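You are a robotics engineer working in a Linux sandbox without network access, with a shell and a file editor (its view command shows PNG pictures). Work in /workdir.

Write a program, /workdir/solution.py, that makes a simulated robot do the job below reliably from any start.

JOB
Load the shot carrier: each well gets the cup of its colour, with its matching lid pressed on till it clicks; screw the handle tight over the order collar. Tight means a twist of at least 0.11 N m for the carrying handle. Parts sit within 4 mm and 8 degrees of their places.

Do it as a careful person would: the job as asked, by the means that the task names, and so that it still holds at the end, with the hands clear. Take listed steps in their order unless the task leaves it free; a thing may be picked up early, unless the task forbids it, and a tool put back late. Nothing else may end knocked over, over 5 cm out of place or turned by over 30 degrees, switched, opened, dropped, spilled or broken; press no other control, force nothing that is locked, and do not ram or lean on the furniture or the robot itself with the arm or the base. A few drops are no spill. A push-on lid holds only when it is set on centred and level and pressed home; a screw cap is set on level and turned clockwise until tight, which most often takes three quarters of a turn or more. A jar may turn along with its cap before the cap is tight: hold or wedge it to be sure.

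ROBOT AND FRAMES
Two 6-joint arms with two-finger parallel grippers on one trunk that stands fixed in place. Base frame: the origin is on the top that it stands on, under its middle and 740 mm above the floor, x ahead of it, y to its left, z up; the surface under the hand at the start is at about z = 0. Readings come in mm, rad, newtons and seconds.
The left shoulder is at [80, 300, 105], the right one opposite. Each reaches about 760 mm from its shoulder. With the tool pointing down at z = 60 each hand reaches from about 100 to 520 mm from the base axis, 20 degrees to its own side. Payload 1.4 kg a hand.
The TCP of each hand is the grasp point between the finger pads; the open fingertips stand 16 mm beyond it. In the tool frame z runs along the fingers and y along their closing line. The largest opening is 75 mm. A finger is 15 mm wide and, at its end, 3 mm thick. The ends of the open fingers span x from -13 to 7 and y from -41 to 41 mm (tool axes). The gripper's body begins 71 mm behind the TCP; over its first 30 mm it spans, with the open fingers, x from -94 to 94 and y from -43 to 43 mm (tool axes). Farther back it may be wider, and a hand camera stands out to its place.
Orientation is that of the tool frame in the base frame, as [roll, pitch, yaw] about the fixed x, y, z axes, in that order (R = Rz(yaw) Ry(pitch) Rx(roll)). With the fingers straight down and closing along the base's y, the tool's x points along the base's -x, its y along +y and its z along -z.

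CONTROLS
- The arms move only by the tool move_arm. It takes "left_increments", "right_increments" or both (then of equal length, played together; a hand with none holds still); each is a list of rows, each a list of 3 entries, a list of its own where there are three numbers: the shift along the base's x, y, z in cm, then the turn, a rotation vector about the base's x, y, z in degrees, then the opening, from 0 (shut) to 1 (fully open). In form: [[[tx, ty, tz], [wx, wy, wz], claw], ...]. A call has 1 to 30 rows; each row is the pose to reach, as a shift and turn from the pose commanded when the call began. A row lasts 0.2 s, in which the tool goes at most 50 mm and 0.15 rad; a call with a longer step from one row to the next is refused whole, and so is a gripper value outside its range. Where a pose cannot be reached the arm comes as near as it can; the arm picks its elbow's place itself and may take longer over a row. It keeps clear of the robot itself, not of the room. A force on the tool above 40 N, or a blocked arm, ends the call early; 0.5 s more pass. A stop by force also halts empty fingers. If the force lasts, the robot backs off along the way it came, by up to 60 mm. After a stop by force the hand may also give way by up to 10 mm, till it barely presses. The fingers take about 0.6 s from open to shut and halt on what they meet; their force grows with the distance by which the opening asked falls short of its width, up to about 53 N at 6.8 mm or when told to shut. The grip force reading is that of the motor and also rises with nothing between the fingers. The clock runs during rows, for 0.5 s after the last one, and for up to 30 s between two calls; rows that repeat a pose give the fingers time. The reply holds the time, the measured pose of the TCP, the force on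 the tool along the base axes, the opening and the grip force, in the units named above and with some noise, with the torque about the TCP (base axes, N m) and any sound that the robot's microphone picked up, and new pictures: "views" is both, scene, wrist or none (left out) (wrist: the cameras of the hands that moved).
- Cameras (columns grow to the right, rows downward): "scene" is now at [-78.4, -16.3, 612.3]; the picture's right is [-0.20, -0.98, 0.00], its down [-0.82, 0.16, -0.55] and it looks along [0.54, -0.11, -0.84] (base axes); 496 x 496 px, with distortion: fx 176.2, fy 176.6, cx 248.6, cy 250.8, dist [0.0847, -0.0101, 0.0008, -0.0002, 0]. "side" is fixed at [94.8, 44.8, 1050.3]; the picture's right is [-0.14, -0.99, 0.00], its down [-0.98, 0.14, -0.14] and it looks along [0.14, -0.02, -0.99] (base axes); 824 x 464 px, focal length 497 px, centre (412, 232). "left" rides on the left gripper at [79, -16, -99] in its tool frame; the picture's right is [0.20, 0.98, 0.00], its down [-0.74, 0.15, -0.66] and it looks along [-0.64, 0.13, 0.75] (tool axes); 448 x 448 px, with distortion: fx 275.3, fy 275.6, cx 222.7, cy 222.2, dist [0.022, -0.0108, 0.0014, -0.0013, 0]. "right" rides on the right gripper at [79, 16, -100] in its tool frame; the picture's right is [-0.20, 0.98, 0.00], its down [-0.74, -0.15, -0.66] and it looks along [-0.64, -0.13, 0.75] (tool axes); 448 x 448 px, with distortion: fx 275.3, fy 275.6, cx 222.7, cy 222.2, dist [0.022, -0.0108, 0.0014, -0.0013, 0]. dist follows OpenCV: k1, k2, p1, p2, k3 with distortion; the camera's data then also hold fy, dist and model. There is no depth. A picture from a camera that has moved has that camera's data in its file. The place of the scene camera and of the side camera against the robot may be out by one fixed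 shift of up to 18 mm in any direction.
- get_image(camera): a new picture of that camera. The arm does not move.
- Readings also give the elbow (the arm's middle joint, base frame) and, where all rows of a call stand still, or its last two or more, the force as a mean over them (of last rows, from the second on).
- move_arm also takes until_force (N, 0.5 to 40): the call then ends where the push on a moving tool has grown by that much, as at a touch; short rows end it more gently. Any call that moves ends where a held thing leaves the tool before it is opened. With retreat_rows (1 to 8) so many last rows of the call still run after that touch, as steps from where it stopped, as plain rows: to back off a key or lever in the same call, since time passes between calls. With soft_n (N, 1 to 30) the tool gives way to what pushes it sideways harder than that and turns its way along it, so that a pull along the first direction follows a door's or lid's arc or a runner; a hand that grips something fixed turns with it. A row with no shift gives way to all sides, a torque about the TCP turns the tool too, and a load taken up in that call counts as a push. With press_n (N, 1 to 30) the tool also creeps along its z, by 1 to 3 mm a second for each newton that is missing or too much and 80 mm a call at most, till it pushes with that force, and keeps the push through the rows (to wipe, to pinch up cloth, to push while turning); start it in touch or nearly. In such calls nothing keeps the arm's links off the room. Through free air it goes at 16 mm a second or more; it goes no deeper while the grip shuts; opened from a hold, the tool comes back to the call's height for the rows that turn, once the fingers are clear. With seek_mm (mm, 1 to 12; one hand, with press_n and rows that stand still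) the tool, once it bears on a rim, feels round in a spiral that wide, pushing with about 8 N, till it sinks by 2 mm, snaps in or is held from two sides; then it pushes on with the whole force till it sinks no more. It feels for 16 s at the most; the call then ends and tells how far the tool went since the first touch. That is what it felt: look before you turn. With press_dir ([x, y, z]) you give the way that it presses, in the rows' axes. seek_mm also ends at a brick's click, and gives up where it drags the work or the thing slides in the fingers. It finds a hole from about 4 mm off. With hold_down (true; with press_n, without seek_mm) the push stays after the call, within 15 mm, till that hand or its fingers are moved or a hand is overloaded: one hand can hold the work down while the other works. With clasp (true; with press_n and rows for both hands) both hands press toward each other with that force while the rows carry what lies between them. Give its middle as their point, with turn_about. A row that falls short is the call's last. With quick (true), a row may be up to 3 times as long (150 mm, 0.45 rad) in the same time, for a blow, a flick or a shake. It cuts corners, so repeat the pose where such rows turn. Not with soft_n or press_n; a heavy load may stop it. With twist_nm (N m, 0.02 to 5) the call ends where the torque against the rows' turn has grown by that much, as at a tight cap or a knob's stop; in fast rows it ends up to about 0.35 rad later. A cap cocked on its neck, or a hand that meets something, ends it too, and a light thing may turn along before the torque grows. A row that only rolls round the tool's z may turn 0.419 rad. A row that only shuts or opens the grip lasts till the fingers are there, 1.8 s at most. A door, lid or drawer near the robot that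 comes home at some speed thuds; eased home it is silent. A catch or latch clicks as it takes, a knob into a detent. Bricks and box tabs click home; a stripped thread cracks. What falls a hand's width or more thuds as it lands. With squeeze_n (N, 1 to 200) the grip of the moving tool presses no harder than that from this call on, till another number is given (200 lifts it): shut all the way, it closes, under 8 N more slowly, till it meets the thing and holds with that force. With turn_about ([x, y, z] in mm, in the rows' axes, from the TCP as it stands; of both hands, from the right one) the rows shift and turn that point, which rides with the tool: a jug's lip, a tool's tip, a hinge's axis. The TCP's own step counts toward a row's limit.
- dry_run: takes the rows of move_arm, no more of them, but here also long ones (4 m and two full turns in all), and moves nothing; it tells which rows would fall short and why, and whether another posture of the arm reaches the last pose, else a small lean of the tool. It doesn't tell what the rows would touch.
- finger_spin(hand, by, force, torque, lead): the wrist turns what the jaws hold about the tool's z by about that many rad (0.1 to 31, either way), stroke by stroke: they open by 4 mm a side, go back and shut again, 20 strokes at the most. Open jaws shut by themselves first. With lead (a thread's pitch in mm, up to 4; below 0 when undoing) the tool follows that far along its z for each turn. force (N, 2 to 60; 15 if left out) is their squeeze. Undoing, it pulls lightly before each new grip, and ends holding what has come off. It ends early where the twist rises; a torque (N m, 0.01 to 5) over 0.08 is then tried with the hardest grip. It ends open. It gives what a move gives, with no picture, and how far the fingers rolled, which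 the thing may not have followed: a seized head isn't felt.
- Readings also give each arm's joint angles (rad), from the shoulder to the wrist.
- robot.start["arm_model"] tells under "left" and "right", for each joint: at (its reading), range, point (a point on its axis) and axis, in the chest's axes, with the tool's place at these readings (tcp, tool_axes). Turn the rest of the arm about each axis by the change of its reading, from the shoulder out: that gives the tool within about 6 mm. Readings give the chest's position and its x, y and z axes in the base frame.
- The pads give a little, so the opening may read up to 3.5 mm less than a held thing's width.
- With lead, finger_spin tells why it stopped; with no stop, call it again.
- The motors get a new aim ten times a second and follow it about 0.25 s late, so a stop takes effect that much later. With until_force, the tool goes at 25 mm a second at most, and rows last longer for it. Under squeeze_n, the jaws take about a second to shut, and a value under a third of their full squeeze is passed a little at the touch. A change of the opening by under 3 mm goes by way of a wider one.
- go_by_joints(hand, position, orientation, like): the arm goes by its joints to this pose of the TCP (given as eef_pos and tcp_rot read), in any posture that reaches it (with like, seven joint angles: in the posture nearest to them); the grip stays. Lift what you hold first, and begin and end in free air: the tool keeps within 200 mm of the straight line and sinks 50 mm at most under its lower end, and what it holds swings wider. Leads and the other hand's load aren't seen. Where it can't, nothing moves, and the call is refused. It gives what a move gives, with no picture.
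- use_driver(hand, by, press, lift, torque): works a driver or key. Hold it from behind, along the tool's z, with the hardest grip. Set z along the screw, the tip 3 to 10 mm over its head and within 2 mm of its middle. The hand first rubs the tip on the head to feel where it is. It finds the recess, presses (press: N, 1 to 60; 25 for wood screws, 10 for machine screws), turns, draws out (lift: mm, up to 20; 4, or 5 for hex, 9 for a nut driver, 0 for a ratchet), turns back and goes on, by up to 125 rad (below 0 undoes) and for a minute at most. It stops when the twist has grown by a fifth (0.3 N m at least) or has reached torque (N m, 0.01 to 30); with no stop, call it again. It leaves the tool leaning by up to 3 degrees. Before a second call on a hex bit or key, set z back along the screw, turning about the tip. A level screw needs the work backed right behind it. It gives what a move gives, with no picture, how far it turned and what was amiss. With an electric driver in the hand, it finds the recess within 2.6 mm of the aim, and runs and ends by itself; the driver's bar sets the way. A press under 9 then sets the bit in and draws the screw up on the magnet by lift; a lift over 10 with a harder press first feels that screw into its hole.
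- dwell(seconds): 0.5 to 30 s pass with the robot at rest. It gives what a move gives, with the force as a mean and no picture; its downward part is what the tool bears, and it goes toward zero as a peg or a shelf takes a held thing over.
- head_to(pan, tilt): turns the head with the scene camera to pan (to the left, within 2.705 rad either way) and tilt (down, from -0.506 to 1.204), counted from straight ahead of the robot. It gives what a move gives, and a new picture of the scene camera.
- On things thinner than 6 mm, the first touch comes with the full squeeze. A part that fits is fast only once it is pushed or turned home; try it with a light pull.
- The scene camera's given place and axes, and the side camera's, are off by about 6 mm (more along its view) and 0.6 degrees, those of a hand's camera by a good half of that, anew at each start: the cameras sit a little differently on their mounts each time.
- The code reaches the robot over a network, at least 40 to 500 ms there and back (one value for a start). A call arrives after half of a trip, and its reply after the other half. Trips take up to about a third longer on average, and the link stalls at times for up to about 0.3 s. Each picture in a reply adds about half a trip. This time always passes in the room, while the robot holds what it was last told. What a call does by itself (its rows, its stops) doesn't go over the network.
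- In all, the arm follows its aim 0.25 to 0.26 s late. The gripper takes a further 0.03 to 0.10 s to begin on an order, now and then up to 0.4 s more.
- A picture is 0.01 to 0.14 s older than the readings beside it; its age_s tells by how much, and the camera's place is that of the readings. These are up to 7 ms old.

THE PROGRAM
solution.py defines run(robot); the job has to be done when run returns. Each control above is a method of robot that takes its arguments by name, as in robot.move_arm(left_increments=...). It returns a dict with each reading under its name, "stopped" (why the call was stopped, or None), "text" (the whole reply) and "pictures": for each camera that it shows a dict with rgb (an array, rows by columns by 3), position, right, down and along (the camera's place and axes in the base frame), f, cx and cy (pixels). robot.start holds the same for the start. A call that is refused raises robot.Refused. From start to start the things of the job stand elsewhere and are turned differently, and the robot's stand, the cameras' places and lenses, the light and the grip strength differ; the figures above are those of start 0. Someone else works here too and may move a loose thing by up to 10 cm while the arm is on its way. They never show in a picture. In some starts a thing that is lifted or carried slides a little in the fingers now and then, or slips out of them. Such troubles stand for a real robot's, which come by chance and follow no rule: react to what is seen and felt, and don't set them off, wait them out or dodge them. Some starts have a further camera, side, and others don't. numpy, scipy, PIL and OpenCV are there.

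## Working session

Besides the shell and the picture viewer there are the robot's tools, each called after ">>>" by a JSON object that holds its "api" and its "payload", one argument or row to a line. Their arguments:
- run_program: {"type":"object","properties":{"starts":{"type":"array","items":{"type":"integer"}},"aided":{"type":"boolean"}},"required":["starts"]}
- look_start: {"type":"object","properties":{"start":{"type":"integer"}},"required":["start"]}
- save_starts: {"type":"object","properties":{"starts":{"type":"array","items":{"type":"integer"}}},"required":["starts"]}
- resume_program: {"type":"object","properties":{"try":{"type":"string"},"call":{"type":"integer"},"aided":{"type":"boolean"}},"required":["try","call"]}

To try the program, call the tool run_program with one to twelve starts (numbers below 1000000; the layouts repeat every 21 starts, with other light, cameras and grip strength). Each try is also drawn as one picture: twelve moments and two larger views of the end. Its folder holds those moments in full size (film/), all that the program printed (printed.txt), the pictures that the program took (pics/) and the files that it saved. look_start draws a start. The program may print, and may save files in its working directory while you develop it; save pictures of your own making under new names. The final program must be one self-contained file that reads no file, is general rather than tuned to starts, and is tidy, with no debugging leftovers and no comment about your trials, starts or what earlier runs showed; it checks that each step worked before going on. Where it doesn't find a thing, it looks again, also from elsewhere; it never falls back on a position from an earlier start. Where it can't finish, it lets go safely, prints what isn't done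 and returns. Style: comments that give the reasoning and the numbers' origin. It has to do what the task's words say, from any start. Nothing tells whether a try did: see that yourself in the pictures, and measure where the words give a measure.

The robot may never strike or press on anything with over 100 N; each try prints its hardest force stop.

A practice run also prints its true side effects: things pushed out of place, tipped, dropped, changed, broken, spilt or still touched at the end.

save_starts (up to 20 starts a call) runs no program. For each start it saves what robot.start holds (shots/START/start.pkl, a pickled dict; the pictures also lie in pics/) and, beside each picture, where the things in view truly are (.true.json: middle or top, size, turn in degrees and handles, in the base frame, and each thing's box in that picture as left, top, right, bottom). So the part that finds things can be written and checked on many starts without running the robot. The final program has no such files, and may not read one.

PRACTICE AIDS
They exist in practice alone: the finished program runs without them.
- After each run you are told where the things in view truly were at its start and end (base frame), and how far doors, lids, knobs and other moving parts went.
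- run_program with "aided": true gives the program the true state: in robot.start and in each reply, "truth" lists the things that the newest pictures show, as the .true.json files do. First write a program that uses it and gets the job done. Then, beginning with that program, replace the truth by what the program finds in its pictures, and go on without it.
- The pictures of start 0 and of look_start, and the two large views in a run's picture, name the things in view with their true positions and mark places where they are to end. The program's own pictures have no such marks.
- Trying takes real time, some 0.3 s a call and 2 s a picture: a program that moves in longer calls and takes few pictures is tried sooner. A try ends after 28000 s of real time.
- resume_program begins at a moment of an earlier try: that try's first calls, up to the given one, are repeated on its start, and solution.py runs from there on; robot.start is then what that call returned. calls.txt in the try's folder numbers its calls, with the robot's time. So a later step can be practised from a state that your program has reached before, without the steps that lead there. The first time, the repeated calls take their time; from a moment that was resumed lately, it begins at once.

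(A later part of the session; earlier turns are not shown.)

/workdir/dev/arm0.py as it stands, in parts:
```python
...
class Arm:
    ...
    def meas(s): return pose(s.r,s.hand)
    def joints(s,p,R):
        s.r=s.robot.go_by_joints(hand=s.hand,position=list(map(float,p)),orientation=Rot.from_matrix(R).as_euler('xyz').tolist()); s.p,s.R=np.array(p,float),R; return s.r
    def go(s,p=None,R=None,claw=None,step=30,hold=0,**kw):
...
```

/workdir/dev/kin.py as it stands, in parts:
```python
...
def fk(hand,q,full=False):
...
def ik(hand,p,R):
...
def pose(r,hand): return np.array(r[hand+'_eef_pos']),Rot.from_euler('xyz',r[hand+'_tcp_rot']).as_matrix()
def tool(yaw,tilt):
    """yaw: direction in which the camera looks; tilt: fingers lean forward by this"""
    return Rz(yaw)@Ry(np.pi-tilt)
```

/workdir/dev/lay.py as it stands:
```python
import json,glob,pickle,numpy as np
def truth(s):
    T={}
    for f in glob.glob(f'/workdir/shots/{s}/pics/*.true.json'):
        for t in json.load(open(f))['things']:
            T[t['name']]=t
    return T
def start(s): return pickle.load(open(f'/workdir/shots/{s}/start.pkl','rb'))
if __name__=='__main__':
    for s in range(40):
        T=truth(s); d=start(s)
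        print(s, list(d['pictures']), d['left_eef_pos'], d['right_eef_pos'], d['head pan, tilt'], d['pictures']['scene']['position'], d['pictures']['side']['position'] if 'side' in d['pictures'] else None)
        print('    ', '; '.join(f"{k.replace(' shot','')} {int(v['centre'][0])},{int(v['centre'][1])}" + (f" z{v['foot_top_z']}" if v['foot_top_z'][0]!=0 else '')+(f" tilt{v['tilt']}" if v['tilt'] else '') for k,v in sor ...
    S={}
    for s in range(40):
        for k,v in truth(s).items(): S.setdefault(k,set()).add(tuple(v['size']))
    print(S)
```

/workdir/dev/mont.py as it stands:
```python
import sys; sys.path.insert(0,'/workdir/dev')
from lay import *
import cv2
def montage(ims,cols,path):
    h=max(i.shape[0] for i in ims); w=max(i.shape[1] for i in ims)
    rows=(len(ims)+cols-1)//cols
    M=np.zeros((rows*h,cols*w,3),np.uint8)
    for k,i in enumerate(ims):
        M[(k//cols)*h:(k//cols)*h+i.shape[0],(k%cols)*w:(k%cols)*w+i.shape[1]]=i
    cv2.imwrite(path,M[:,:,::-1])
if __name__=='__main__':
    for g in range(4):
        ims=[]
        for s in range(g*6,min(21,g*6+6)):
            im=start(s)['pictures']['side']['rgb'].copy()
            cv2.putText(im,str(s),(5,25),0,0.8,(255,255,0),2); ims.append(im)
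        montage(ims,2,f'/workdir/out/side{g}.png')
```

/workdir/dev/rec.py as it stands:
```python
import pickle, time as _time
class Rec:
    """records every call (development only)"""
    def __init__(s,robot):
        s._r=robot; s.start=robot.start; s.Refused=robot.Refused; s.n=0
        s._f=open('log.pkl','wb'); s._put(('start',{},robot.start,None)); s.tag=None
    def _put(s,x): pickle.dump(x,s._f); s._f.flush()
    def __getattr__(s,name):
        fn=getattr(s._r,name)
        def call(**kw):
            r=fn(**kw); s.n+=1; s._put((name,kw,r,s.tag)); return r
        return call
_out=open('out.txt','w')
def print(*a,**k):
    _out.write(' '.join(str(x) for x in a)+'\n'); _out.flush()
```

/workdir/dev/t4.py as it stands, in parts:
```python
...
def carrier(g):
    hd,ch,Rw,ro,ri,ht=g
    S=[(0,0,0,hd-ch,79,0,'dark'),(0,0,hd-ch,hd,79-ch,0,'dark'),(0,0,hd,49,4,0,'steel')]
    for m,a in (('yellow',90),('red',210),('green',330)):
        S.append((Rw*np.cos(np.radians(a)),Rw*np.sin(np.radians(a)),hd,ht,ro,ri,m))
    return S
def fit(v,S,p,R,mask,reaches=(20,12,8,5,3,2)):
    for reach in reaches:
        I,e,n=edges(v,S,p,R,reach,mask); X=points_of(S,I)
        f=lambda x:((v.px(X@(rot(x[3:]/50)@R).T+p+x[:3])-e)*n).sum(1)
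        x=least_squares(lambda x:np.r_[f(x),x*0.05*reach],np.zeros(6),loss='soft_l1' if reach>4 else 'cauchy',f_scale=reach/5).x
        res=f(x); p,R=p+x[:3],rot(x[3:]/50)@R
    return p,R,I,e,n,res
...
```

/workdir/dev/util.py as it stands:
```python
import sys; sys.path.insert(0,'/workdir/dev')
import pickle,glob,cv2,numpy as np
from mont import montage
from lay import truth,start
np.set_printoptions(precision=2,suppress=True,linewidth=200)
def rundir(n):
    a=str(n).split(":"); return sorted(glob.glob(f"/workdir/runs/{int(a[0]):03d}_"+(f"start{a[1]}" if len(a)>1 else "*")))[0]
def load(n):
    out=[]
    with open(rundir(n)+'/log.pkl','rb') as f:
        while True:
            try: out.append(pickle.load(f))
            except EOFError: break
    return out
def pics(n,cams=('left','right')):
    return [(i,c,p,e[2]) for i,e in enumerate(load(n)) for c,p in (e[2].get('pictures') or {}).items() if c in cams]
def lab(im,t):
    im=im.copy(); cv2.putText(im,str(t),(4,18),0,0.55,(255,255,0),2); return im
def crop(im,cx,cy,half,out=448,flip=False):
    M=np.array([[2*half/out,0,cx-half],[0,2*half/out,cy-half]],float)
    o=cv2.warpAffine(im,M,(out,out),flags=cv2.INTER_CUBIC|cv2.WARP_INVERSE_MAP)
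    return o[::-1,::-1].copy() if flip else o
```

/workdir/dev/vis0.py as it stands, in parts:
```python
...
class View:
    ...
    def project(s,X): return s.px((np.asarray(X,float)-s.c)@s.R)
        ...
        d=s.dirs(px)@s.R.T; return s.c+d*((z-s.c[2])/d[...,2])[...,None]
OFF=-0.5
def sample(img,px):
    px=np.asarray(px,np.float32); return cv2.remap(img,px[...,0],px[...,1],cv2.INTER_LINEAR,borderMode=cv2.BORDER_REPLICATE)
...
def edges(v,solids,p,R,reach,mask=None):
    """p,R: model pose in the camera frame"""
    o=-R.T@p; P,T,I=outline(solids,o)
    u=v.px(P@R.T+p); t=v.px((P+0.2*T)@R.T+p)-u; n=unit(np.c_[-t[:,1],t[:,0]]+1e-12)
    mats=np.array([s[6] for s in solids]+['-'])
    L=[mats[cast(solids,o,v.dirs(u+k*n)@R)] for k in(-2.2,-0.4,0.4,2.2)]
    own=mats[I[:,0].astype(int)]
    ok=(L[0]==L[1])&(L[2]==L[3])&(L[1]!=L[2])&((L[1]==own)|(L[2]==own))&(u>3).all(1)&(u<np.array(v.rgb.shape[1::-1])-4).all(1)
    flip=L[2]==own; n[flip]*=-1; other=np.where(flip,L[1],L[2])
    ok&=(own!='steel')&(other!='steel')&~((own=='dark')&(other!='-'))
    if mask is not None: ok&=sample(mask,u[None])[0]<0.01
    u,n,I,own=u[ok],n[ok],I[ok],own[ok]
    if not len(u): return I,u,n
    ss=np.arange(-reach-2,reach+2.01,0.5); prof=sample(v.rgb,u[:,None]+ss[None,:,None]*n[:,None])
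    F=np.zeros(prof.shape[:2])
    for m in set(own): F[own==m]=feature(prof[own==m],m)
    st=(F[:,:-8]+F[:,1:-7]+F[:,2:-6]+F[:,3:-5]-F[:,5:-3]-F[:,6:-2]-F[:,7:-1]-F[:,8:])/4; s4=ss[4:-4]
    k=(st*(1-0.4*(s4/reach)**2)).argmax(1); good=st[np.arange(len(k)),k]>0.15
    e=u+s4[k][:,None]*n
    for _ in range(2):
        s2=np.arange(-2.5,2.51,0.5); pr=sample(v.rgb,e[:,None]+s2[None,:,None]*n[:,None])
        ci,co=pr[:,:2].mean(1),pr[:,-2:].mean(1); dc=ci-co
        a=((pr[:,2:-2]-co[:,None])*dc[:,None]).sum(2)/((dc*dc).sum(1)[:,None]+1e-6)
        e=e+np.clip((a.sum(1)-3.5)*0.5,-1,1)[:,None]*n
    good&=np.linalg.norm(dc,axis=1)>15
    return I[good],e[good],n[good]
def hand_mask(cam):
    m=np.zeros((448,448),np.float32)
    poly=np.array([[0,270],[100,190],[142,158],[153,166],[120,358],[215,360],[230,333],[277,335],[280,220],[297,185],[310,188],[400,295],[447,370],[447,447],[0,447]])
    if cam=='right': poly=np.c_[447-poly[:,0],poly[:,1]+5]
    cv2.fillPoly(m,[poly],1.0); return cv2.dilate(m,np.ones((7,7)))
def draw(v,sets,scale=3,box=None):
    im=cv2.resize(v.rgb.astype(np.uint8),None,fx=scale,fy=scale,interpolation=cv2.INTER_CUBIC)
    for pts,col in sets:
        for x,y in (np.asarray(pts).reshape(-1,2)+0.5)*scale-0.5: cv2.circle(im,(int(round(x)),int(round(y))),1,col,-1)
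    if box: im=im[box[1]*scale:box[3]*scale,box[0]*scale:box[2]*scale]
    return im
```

```bash
cd /workdir/dev; grep -v -E "^(left_|chest|head|\[\{)" ../runs/006*/out.txt | sed 's/dq(mrad)[^F]*//' | cut -c1-330; python3 -c "
from util import *
from vis0 import *
from kin import *
ims=[]
for i,c,p,r in pics(6)[2:]:
    v=View(p); tp,tR=pose(r,'right')
    g=np.array([[x,0,z] if len(ims)==0 else [-44,x,z] for x in range(-100,101,20) for z in range(-200,21,20)])
    ims.append(draw(v,[(v.project(tp+g@tR.T),(0,255,0)),(v.project(tp)+np.array([[0,0],[.5,0],[0,.5]]),(255,0,0))],3,(70,0,370,300))[::-1,::-1])
montage(ims,2,'../out/a.png')"
```

```text
 left t 6.3 cmd [310. 110. 230.] err [ 0.6  0.9 -0.6] [ 0.07 -0.05  0.26] F [-6.0, -2.4, -7.0] 75.0 None
 right t 18.0 cmd [ 330. -200.   70.] err [-0.4  0.1  0.4] [0.07 0.44 0.1 ] F [4.9, 1.3, 2.4] 75.0 None
0 1 [ 330.5 -200.    70. ] [ 329.6 -199.9   70.3] [1.4, 0.1, 1.2]
0 1 [ 331. -200.   70.] [ 329.6 -200.1   70.3] [0.7, -0.3, 0.8]
0 1 [ 331.5 -200.    70. ] [ 329.8 -200.4   70.3] [-0.6, -0.1, -1.3]
0 1 [ 332. -200.   70.] [ 329.7 -200.    70. ] [-2.5, -0.6, -0.9]
0 1 [ 332.5 -200.    70. ] [ 329.7 -200.2   70.1] [-1.4, 0.4, 0.6]
0 1 [ 333. -200.   70.] [ 330.2 -200.1   69.4] [-1.4, 0.0, -0.4]
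0 -1 [ 332.5 -200.    70. ] [ 330.2 -200.    69.4] [-1.3, -1.0, -1.5]
0 -1 [ 332. -200.   70.] [ 330.3 -200.4   69.4] [2.2, 0.2, -0.1]
0 -1 [ 331.5 -200.    70. ] [ 330.3 -200.3   69.4] [-0.5, -0.3, -0.2]
0 -1 [ 331. -200.   70.] [ 330.1 -199.8   69.4] [0.9, -0.2, -0.3]
0 -1 [ 330.5 -200.    70. ] [ 330.1 -199.9   69.3] [0.5, 0.3, 0.6]
0 -1 [ 330. -200.   70.] [ 330.  -199.8   69.7] [1.8, -0.2, -0.1]
1 1 [ 330.  -199.5   70. ] [ 330.  -199.8   69.7] [1.7, 0.0, 1.1]
1 1 [ 330. -199.   70.] [ 329.9 -199.2   69.6] [0.4, -0.7, 0.0]
1 1 [ 330.  -198.5   70. ] [ 329.9 -199.2   69.6] [0.9, -0.6, -0.7]
1 1 [ 330. -198.   70.] [ 329.7 -198.3   69.6] [1.4, 0.4, 0.3]
1 1 [ 330.  -197.5   70. ] [ 329.3 -197.2   69.8] [0.0, 0.2, -0.8]
1 1 [ 330. -197.   70.] [ 329.3 -197.2   69.8] [1.3, -0.3, 0.7]
1 -1 [ 330.  -197.5   70. ] [ 329.3 -197.2   69.8] [0.3, 0.1, 0.3]
1 -1 [ 330. -198.   70.] [ 329.7 -197.9   69.7] [1.5, 0.5, -0.2]
1 -1 [ 330.  -198.5   70. ] [ 329.7 -197.8   69.7] [0.9, -0.1, 1.0]
1 -1 [ 330. -199.   70.] [ 329.7 -197.9   69.7] [1.0, 0.3, 1.1]
1 -1 [ 330.  -199.5   70. ] [ 329.5 -198.4   69.4] [1.3, 0.5, 0.0]
1 -1 [ 330. -200.   70.] [ 329.4 -198.4   69.4] [0.6, 1.4, -0.6]
2 1 [ 330.  -200.    70.5] [ 329.4 -198.4   69.4] [0.3, 0.9, 0.0]
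2 1 [ 330. -200.   71.] [ 329.2 -198.6   69.4] [0.5, 1.0, -0.8]
2 1 [ 330.  -200.    71.5] [ 329.2 -198.6   69.4] [0.6, 1.2, -0.1]
2 1 [ 330. -200.   72.] [ 328.9 -198.8   69.6] [0.5, 0.6, -0.7]
2 1 [ 330.  -200.    72.5] [ 328.9 -198.8   69.6] [0.0, 0.5, -1.5]
2 1 [ 330. -200.   73.] [ 328.9 -198.8   69.7] [0.6, 0.9, -1.3]
2 -1 [ 330.  -200.    72.5] [ 329.  -198.9   69.7] [1.0, 0.4, 0.0]
2 -1 [ 330. -200.   72.] [ 329.  -198.9   69.7] [-1.3, 0.2, -1.1]
2 -1 [ 330.  -200.    71.5] [ 329.  -198.9   69.8] [1.1, 0.8, 0.3]
2 -1 [ 330. -200.   71.] [ 329.  -198.9   69.8] [0.5, 1.4, -0.8]
2 -1 [ 330.  -200.    70.5] [ 329.1 -198.9   69.8] [1.3, 1.2, 0.1]
2 -1 [ 330. -200.   70.] [ 329.2 -198.9   69.4] [1.9, 0.4, 0.6]
hold
[-0.14 -0.61  1.82]
   [-0.24 -0.61  1.72]
[-3.41 -0.65 -1.45]
   [-3.31 -0.55 -1.35]
[-2.26 -0.53 -0.34]
   [-2.16 -0.43 -0.24]
[1.59 0.1  0.3 ]
   [1.59 0.1  0.2 ]
 right t 64.0 cmd [ 330. -200.   50.] err [-0.6  0.6  0.4] [-0.06  0.29  0.05] F [8.1, 1.4, 1.0] 0.0 None
3 right t 65.0 cmd [ 329.4 -199.7   48.6] err [0. 0. 0.] [0. 0. 0.] F [1.4, -1.0, -0.2] 0.0 stopped in row 2 (right hand): the force on the tool changed by as much as was asked; the commanded pose now lies on the row's line, as far along as the tool got
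 right t 65.8 cmd [ 330. -200.   50.] err [ 0.  -0.2 -1.3] [-0.03  0.11 -0.11] F [-0.5, 0.3, -1.5] 0.0 None
6 right t 68.5 cmd [ 330.  -200.2   33.6] err [0. 0. 0.] [0. 0. 0.] F [-0.2, 0.4, -0.5] 0.0 stopped in row 11 (right hand): the force on the tool changed by as much as was asked; the commanded pose now lies on the row's line, as far along as the tool got
 right t 69.3 cmd [ 330. -200.   50.] err [-0.6  0.  -1.5] [ 0.   -0.    0.11] F [-0.8, -0.1, -2.1] 0.0 None
10 right t 74.9 cmd [ 329.7 -200.3   12.5] err [0. 0. 0.] [0. 0. 0.] F [-0.5, -0.6, 0.8] 0.0 stopped in row 25 (right hand): the force on the tool changed by as much as was asked; the commanded pose now lies on the row's line, as far along as the tool got
t: 74.9
right_eef_pos: [329.7, -200.3, 12.5]
right_tcp_rot: [-3.142, 0.346, -2.843]
right_force: [-0.5, -0.6, 0.8]
right_wrist_torque: [-0.02, 0.02, 0.03]
right_grip_width: 0.0
right_grip_force: 40.1
right_joint angles: [0.358, 0.012, 0.0, 2.274, 0.51, 1.592, 0.056]
right_elbow: [82.0, -292.0, 368.9]
right joints allow a turn about the tool's z of: [2.094, -2.269]
stopped in row 25 (right hand): the force on the tool changed by as much as was asked; the commanded pose now lies on the row's line, as far along as the tool got
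 right t 75.7 cmd [ 329.7 -200.3   10.5] err [ 0.1 -0.2  1.9] [0. 0. 0.] F [-0.6, 1.7, 3.3] 0.0 None
 right t 76.5 cmd [ 329.7 -200.3    8.5] err [ 0.1 -0.3  3.9] [0. 0. 0.] F [-0.1, 0.0, 3.9] 0.0 None
 right t 77.3 cmd [ 329.7 -200.3    6.5] err [-0.1  0.5  5.9] [ 0.02 -0.05  0.11] F [2.6, 0.3, 6.7] 0.0 None
 right t 78.1 cmd [ 329.7 -200.3    4.5] err [0.  0.  7.8] [ 0.02 -0.05  0.  ] F [-0.8, -0.8, 8.7] 0.0 None
 right t 78.9 cmd [ 329.7 -200.3    2.5] err [ 0.1 -0.1  9.7] [ 0.02 -0.05  0.  ] F [0.4, -0.6, 10.3] 0.0 None
 right t 79.7 cmd [ 329.7 -200.3    0.5] err [-0.1  0.3 11.7] [ 0.07 -0.22  0.  ] F [0.1, 0.0, 12.4] 0.0 None
 right t 80.5 cmd [ 329.7 -200.3   -1.5] err [ 0.   0.  13.7] [ 0.07 -0.22  0.  ] F [-2.9, -1.1, 13.0] 0.0 None
 right t 81.3 cmd [ 329.7 -200.3   -3.5] err [ 0.1 -0.1 15.6] [ 0.07 -0.22  0.  ] F [-2.5, -0.6, 15.6] 0.0 None
 right t 82.2 cmd [ 330. -200.   25.] err [-3.7 -1.2 -6. ] [-0.41  0.95  0.08] F [-0.4, 0.2, -3.1] 0.0 None
press right t 86.0 cmd [ 330. -200.   25.] err [  6.5   2.1 -12.9] [ 0.12 -0.38 -0.11] F [-6.4, -1.1, 13.4] 0.0 None
t: 86.0
right_eef_pos: [336.5, -197.9, 12.1]
right_tcp_rot: [-3.142, 0.353, -2.845]
right_force: [-6.4, -1.1, 13.4]
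right_mean force: [-4.63, -1.16, 10.09]
right_wrist_torque: [0.02, -0.19, -0.04]
right_grip_width: 0.0
right_grip_force: 40.3
right_joint angles: [0.356, 0.033, 0.0, 2.255, 0.501, 1.59, 0.056]
right_elbow: [87.0, -290.0, 369.0]
right joints allow a turn about the tool's z of: [2.094, -2.269]
after right t 86.8 cmd [ 330. -200.   25.] err [  6.4   2.1 -12.8] [ 0.12 -0.38 -0.11] F [-6.3, -0.7, 14.2] 0.0 None
up right t 87.6 cmd [ 330. -200.   55.] err [  6.1   2.8 -32.3] [-0.36  0.79  0.13] F [-3.4, -2.1, -4.1] 0.0 None
['stopped', 'text', 't', 'left_eef_pos', 'left_tcp_rot', 'left_force', 'left_wrist_torque', 'left_grip_width', 'left_grip_force', 'left_joint angles', 'left_elbow', 'right_eef_pos', 'right_tcp_rot', 'right_force', 'right_wrist_torque', 'right_grip_width', 'right_grip_force', 'right_joint angles', 'right_elbow', "right joints all
```

View /workdir/out/a.png

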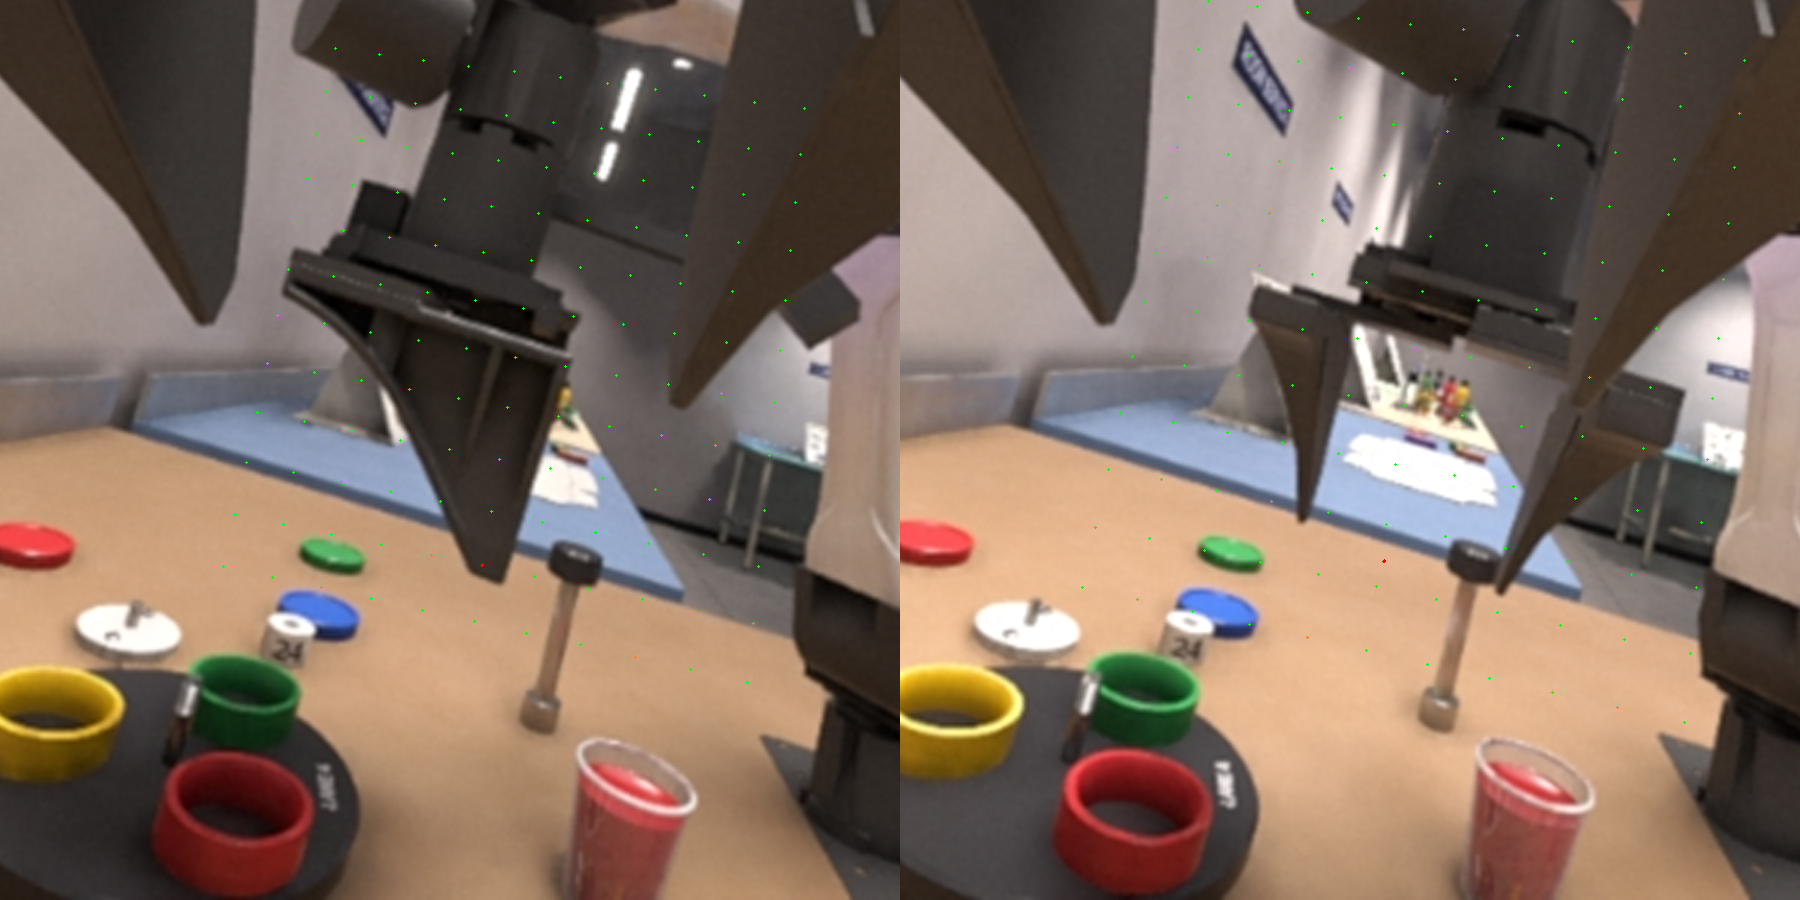

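```bash
cd /workdir/dev; cat >> kin.py <<'E'
def jac(hand,q):
    p,R=fk(hand,q); J=np.zeros((6,6))
    for k in range(6):
        p2,R2=fk(hand,q+1e-5*np.eye(6)[k]); J[:,k]=np.r_[p2-p,Rot.from_matrix(R2@R.T).as_rotvec()]/1e-5
    return J
E
cat > t6.py <<'E'
from util import *
from kin import *
Lg=load(6)
k0=[i for i,e in enumerate(Lg) if e[1].get('until_force')==10][0]
p0,R0=pose(Lg[k0][2],'right')
for k in range(1,9):
    r=Lg[k0+k][2]; q=ik('right',*pose(r,'right')); qc=ik('right',p0-[0,0,2*k],R0)
    tau=jac('right',q).T@np.r_[np.array(r['right_force'])/1000,r['right_wrist_torque']]
    print((q-qc)*1000,tau)
data=pickle.load(open('../out/cal.pkl','rb'))
for (s,h),D in data.items():
    E=np.array([ik(h,*d['tp'])-ik(h,*d['cmd']) for d in D])*1000; S=np.array([np.sign(ik(h,*d['tp'])-ik(h,*d['prev'])) for d in D])
    print(s,h,E.mean(0),E.std(0),(E*S).mean(0))
E
python3 t6.py; cat > x4.py <<'E'
def qrows(a,qs,**kw):
    rows=[]
    for q in qs:
        p,R=fk(a.hand,q); rows.append([((p-a.p)/10).tolist(),np.degrees(Rot.from_matrix(R@a.R.T).as_rotvec()).tolist(),a.claw])
    a.r=a.robot.move_arm(**{a.hand+'_increments':rows},**kw); a.p,a.R=p,R
def run(robot):
    robot=Rec(robot); rng=np.random.default_rng(1)
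    a=Arm(robot,'right'); h='right'
    a.joints([380,-100,130],tool(0.5,0.35))
    for name,amp,n in (('none',0,1),('a12n10',12,10),('a20n10',20,10),('a20n20',20,20),('a30n20',30,20),('a6n10',6,10),('a3n10',3,10)):
        E=[];Q=[]
        for k in range(8):
            a.go(np.array([380,-100,130])+rng.uniform(-5,5,3)); q=ik(h,a.p,a.R)
            qrows(a,[q+amp/1000*np.array([.5,.6,-1,1.5,1,1])*(-1)**i*(1-i/n) for i in range(n+1)])
            E.append(a.meas()[0]-a.p); Q.append(1000*(ik(h,*a.meas())-q))
        print(name,np.mean(E,0),np.std(E,0),np.mean(Q,0),np.std(Q,0))
    q=ik(h,a.p,a.R)
    for j in range(6):
        o=[]
        for d in (2,4,6,8,10,12,14,12,10,8,6,4,2,0,-2,-4,-6,0):
            qrows(a,[q+d/1000*np.eye(6)[j]]); o.append(1000*(ik(h,*a.meas())-q)[j])
        print(j,np.round(o,1))
E
cd ..; cat dev/kin.py dev/rec.py dev/arm0.py dev/x4.py > solution.py
```

```text
[-0.82 -3.64 -4.8   8.42 -0.28 -0.77] [ 0.5  -0.92 -0.92 -0.18 -0.25  0.08]
[-1.16 -7.76 -9.56 17.3  -0.39 -1.09] [-0.05 -1.05 -1.02 -0.15  0.02  0.06]
[  1.77 -12.31 -13.75  25.05  -0.02  -0.23] [-0.16 -1.96 -2.61 -0.81  0.06 -0.03]
[  0.04 -16.56 -17.99  33.55   0.07   0.01] [-0.13 -2.33 -2.03 -0.2   0.08 -0.03]
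[ -0.44 -20.37 -22.7   42.06  -0.09  -0.43] [-0.22 -2.81 -2.82 -0.5   0.11 -0.  ]
[  1.31 -27.33 -24.15  47.5    0.67   1.15] [ 0.01 -3.28 -3.28 -0.49 -0.05 -0.  ]
[  0.15 -31.75 -28.72  56.48   0.27   0.06] [ 0.   -3.3  -2.45  0.1  -0.   -0.01]
[ -0.33 -35.79 -33.26  65.05   0.11  -0.39] [ 0.07 -4.03 -3.31 -0.11 -0.01  0.02]
3 left [-0.92 -1.6   2.84 -1.97  0.02 -0.69] [5.74 6.52 7.93 5.46 5.13 6.5 ] [-1.23 -3.96 -4.87 -3.18 -2.49 -4.7 ]
3 right [-0.33 -1.45  1.97 -2.3   0.39 -0.  ] [6.72 5.64 6.7  6.51 5.85 6.96] [-2.92 -3.07 -3.58 -1.52 -4.58 -1.61]
6 left [-0.76 -2.76  1.91 -1.19  1.19 -1.02] [3.78 5.78 6.44 5.87 4.24 6.48] [-1.71 -3.72 -3.27 -2.56 -2.41 -4.41]
6 right [-0.39 -0.38  1.36 -1.54  0.6   0.23] [5.97 5.75 7.68 7.59 5.05 5.87] [-3.53 -3.66 -5.11 -3.52 -2.79 -2.96]
20 left [-1.1  -2.08  2.59 -2.1  -0.24 -0.69] [4.22 7.12 8.78 6.32 5.46 3.54] [-2.85 -4.73 -4.81 -3.51 -3.55 -1.68]
20 right [ 1.63 -1.92  2.72 -3.63  1.24  1.11] [4.38 5.64 7.34 6.01 6.01 5.82] [-2.62 -1.58 -2.4  -2.16 -4.01 -3.43]
24 left [-0.05 -2.08  1.97 -0.49  0.34  0.36] [3.89 6.17 7.89 5.6  5.58 4.85] [-1.82 -4.01 -4.31 -2.11 -4.11 -3.2 ]
24 right [ 2.14 -2.09  2.8  -3.31  1.64  1.11] [5.97 5.61 6.35 5.69 5.81 6.09] [-2.64 -3.52 -3.33 -2.17 -3.82 -3.29]
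```

>>> {"api": "run_program", "payload": {
  "starts": [0],
  "aided": true
}}

```text
start 0: the program ran to its end; ended at 308 s after 221 calls; force stops 0; side effects: none; picture: runs/007_start0/film.png
truly, at the start (base frame, mm): shot carrier middle [400.0, -102.0, 25.0], turned -70.0 degrees; green shot cup middle [301.0, 46.0, 26.0], turned 18.0 degrees; yellow shot cup middle [203.0, 221.0, 26.0], turned -10.0 degrees; red shot cup middle [218.0, -145.0, 26.0], turned 55.0 degrees; order collar middle [402.0, -263.0, 10.0], turned -35.0 degrees; green shot lid middle [426.0, -465.0, 6.0], turned -27.0 degrees; yellow shot lid middle [207.0, 45.0, 6.0], turned -46.0 degrees; red shot lid middle [588.0, -286.0, 6.0], turned 3.0 degrees; carrying handle middle [248.0, -291.0, 52.0], turned 93.0 degrees; blue shot cup middle [420.0, 230.0, 26.0], turned -90.0 degrees; blue shot lid middle [400.0, -330.0, 6.0], turned -90.0 degrees; leaflet middle [644.0, 41.0, 133.0], turned -91.0 degrees
truly, at the end (base frame, mm): shot carrier middle [400.0, -102.0, 25.0], turned -70.0 degrees; green shot cup middle [301.0, 46.0, 26.0], turned 18.0 degrees; yellow shot cup middle [203.0, 221.0, 26.0], turned -10.0 degrees; red shot cup middle [218.0, -145.0, 26.0], turned 55.0 degrees; order collar middle [402.0, -263.0, 10.0], turned -35.0 degrees; green shot lid middle [426.0, -465.0, 6.0], turned -27.0 degrees; yellow shot lid middle [207.0, 45.0, 6.0], turned -46.0 degrees; red shot lid middle [588.0, -286.0, 6.0], turned 3.0 degrees; carrying handle middle [248.0, -291.0, 52.0], turned 93.0 degrees; blue shot cup middle [420.0, 230.0, 26.0], turned -90.0 degrees; blue shot lid middle [400.0, -330.0, 6.0], turned -90.0 degrees; leaflet middle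 [644.0, 41.0, 133.0], turned -91.0 degrees
```

```bash
cd /workdir; cat runs/007*/out.txt
```

```text
none [-0.04 -0.13 -0.78] [0.71 0.75 1.56] [-0.69  1.98  0.2   0.45 -1.88 -3.27] [2.96 4.3  3.08 2.85 2.87 3.65]
a12n10 [-0.26 -0.11 -0.4 ] [0.25 0.38 0.37] [-0.17  0.61  0.52  0.72 -0.69 -0.1 ] [1.03 1.4  2.33 1.57 2.37 1.65]
a20n10 [-0.44 -0.09 -0.53] [0.31 0.35 0.27] [-0.08  1.08  0.29  1.58 -1.31 -0.57] [1.12 1.09 1.66 3.07 2.15 1.17]
a20n20 [-0.02 -0.05 -0.49] [0.42 0.39 0.3 ] [-1.    0.97  0.5  -0.21 -2.22 -0.53] [0.8  1.31 2.18 3.   1.52 1.2 ]
a30n20 [-0.3  -0.53 -0.55] [0.41 0.23 0.24] [-0.92  0.3   1.4   0.89 -0.67 -1.25] [0.95 1.91 2.82 3.31 1.5  1.13]
a6n10 [-0.14  0.13 -0.68] [0.39 0.52 0.7 ] [ 0.68  0.2   2.38 -2.04  0.61  0.68] [1.27 3.13 2.04 1.88 1.29 1.52]
a3n10 [ 0.05 -0.35 -0.41] [0.74 0.6  1.62] [-1.62  1.05  0.06  0.68 -1.52  0.78] [2.26 4.49 2.58 2.65 1.87 3.23]
0 [-0.5  0.9  1.8  4.7  5.8  6.   6.9  6.9  5.6  5.9  5.1  2.3  0.3 -0.1 -1.5 -1.8 -5.9 -2.8]
1 [-0.1  1.6 -0.1  1.7  2.1  2.  10.  10.5  8.6 10.1  9.7  9.7  1.9  2.1  0.8  1.4 -4.7 -5. ]
2 [ 5.8 12.7 11.1 15.3 14.8 17.1 22.3 22.3 19.9 14.8  6.5  6.5  2.6 -2.1 -3.8 -8.3 -1.1  5.1]
3 [-5.4 -4.  -0.   0.1 -0.2  2.7  2.7  2.7  2.7  7.5  7.4  7.7  5.7  6.  -6.4 -4.1 -1.2 -5.1]
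4 [-0.5  0.6  5.3  2.8  6.2  6.4  4.8  5.3  5.3  5.   5.9  5.6  6.3  2.9  3.2  3.6  1.6  1.1]
5 [-1.3 -1.3 -1.3  7.8  6.2  6.4  6.4  6.4  6.4  6.4  6.4  6.1  6.4 -1.   0.1  0.1  0.1  0.1]
```

```bash
cd /workdir/dev; python3 - <<'E'
s=open('vis0.py').read()
s=s.replace("""pr=sample(v.rgb,e[:,None]+s2[None,:,None]*n[:,None])
""","""pr=sample(v.rgb,e[:,None]+s2[None,:,None]*n[:,None])
        pr=255*(pr/255)**GAM; Y=pr@np.float32([.299,.587,.114]); pr=np.stack([Y,CW*(pr[...,0]-Y),CW*(pr[...,2]-Y)],-1)
""").replace("OFF=-0.5","OFF=-0.5;GAM=1;CW=0.5").replace("axis=1)>15","axis=1)>6/GAM**2")
open('vis0.py','w').write(s)
E
cat > t7.py <<'E'
from t4 import *
data=pickle.load(open('../out/cal.pkl','rb'))
S=carrier([15.7,2,50.1,26.4,21.6,31.3])
logs={s:load(f'5:{s}') for s in (3,6,20,24)}
for gam,cw in ((1,0.6),(1,0.25),(2.2,0.6),(2.2,0.25)):
  vis0.GAM,vis0.CW=gam,cw; print(gam,cw)
  for (s,h),D in list(data.items())[::2]+[((6,'right'),data[6,'right'])]:
    II=[];RR=[]
    for d in D[:10]:
        v=View(logs[s][d['i']][2]['pictures'][h]); p,R,I,e,n,res=fit(v,S,d['p'],d['R'],hand_mask(h),(2,)); II.append(I); RR.append(res)
    I=np.vstack(II); r=np.concatenate(RR); o=[]; sd=[]
    for k in (0,1,3,4,5):
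        for j in range(4):
            m=(I[:,0]==k)&(I[:,1]==j)
            if m.sum()>40: o.append(f"{k}{j}:{np.median(r[m]):+.2f}"); sd.append(r[m]-np.median(r[m]))
    print('  ',s,h[0],' '.join(o),'mad %.3f %.3f'%(np.median(np.abs(np.concatenate(sd))),np.median(np.abs(r))))
E
python3 t7.py
```

```text
1 0.6
   3 l 00:+0.58 01:+0.12 11:+0.42 30:+0.15 31:-0.39 32:-0.08 33:+0.28 40:+0.10 41:-0.67 42:-0.15 43:+0.75 50:+0.27 51:-0.04 52:-0.18 53:+0.12 mad 0.179 0.323
   6 l 00:+0.58 01:-0.01 11:-0.06 30:-0.07 31:-0.38 32:+0.03 33:+1.40 40:+0.32 41:+0.23 42:+0.01 43:+0.32 50:+0.18 51:+0.46 52:-0.04 53:+0.33 mad 0.170 0.289
   20 l 00:+0.77 01:-0.01 11:+0.15 30:+0.10 31:-0.34 32:-0.15 33:+0.58 40:+0.24 41:+0.51 42:-0.02 43:+0.22 50:+0.04 51:-0.52 52:-0.20 53:+0.75 mad 0.188 0.300
   24 l 00:+0.67 01:+0.15 11:+0.44 30:+0.08 31:-0.42 32:-0.10 33:+0.15 40:+0.06 41:-0.75 42:-0.13 43:+0.56 50:+0.25 51:+0.18 52:-0.22 53:+0.08 mad 0.190 0.325
   6 r 00:+0.14 01:+0.06 11:+0.11 30:+0.17 31:-0.20 32:+0.10 33:+1.02 40:+0.04 41:-0.60 42:-0.16 43:+0.88 50:+0.27 51:+0.74 52:+0.04 53:+0.11 mad 0.221 0.341
1 0.25
   3 l 00:+0.60 01:+0.12 11:+0.35 30:+0.09 31:-0.47 32:-0.04 33:+0.22 40:+0.08 41:-0.74 42:-0.22 43:+0.87 50:+0.26 51:+0.21 52:-0.32 53:+0.06 mad 0.218 0.379
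   6 l 00:+0.56 01:-0.04 11:-0.18 30:-0.12 31:-0.35 32:+0.18 33:+1.52 40:+0.32 41:+0.26 42:-0.05 43:+0.30 50:+0.17 51:+0.59 52:-0.21 53:+0.31 mad 0.213 0.338
   20 l 00:+0.77 01:-0.03 11:+0.12 30:+0.06 31:-0.34 32:-0.12 33:+0.64 40:+0.26 41:+0.68 42:-0.09 43:+0.21 50:-0.02 51:-0.52 52:-0.33 53:+0.68 mad 0.221 0.362
   24 l 00:+0.69 01:+0.10 11:+0.37 30:+0.04 31:-0.53 32:-0.08 33:+0.11 40:+0.05 41:-0.81 42:-0.20 43:+0.68 50:+0.20 51:+0.59 52:-0.39 53:+0.03 mad 0.240 0.402
   6 r 00:+0.22 01:+0.04 11:+0.07 30:+0.11 31:-0.18 32:+0.31 33:+1.12 40:+0.05 41:-0.61 42:-0.21 43:+0.94 50:+0.30 51:+0.95 52:-0.11 53:+0.09 mad 0.279 0.405
2.2 0.6
   3 l 00:+0.22 01:-0.10 11:+0.12 30:+0.04 31:-0.26 32:+0.02 33:+0.68 40:+0.20 41:-0.17 42:-0.18 43:+1.33 50:+0.03 51:-0.12 52:-0.31 53:+0.15 mad 0.223 0.290
   6 l 00:+0.27 01:-0.24 11:-0.26 30:+0.05 31:-0.05 32:+0.24 33:+1.79 40:+0.11 41:+0.14 42:+0.18 43:+0.62 50:-0.06 51:+0.15 52:-0.05 53:+0.60 mad 0.209 0.279
   20 l 00:+0.41 01:-0.15 11:+0.19 30:+0.15 31:-0.14 32:-0.04 33:+1.03 40:+0.05 41:+0.06 42:+0.15 43:+0.67 50:+0.12 51:-0.25 52:-0.40 53:+0.74 mad 0.253 0.311
   24 l 00:+0.24 01:-0.11 11:+0.13 30:+0.01 31:-0.21 32:-0.02 33:+0.69 40:+0.16 41:-0.18 42:-0.02 43:+1.34 50:+0.03 51:-0.07 52:-0.19 53:+0.20 mad 0.232 0.289
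   6 r 00:-0.03 01:-0.17 11:-0.19 30:+0.16 31:+0.04 32:+0.53 33:+1.57 40:+0.24 41:-0.06 42:+0.00 43:+1.37 50:-0.01 51:+0.33 52:-0.12 53:+0.36 mad 0.257 0.333
2.2 0.25
   3 l 00:+0.21 01:-0.05 11:+0.16 30:+0.08 31:-0.23 32:+0.06 33:+0.69 40:+0.23 41:-0.24 42:-0.58 43:+1.27 50:+0.01 51:-0.00 52:-0.51 53:+0.08 mad 0.275 0.356
   6 l 00:+0.26 01:-0.25 11:-0.39 30:+0.01 31:-0.07 32:+0.45 33:+1.91 40:+0.02 41:+0.08 42:+0.30 43:+0.35 50:-0.07 51:+0.33 52:-0.50 53:+0.56 mad 0.268 0.343
   20 l 00:+0.36 01:-0.12 11:+0.21 30:+0.17 31:-0.13 32:-0.00 33:+1.05 40:-0.01 41:+0.70 42:+0.41 43:+0.68 50:+0.07 51:-0.25 52:-0.48 53:+0.70 mad 0.301 0.379
   24 l 00:+0.18 01:-0.09 11:+0.13 30:+0.01 31:-0.22 32:-0.00 33:+0.75 40:+0.18 41:-0.19 42:+0.06 43:+1.39 50:-0.03 51:+0.04 52:-0.43 53:+0.10 mad 0.274 0.344
   6 r 00:+0.13 01:-0.14 11:-0.13 30:+0.24 31:+0.07 32:+0.77 33:+1.57 40:+0.28 41:-0.10 42:-0.08 43:+1.19 50:+0.03 51:+0.68 52:-0.19 53:+0.36 mad 0.330 0.421
```

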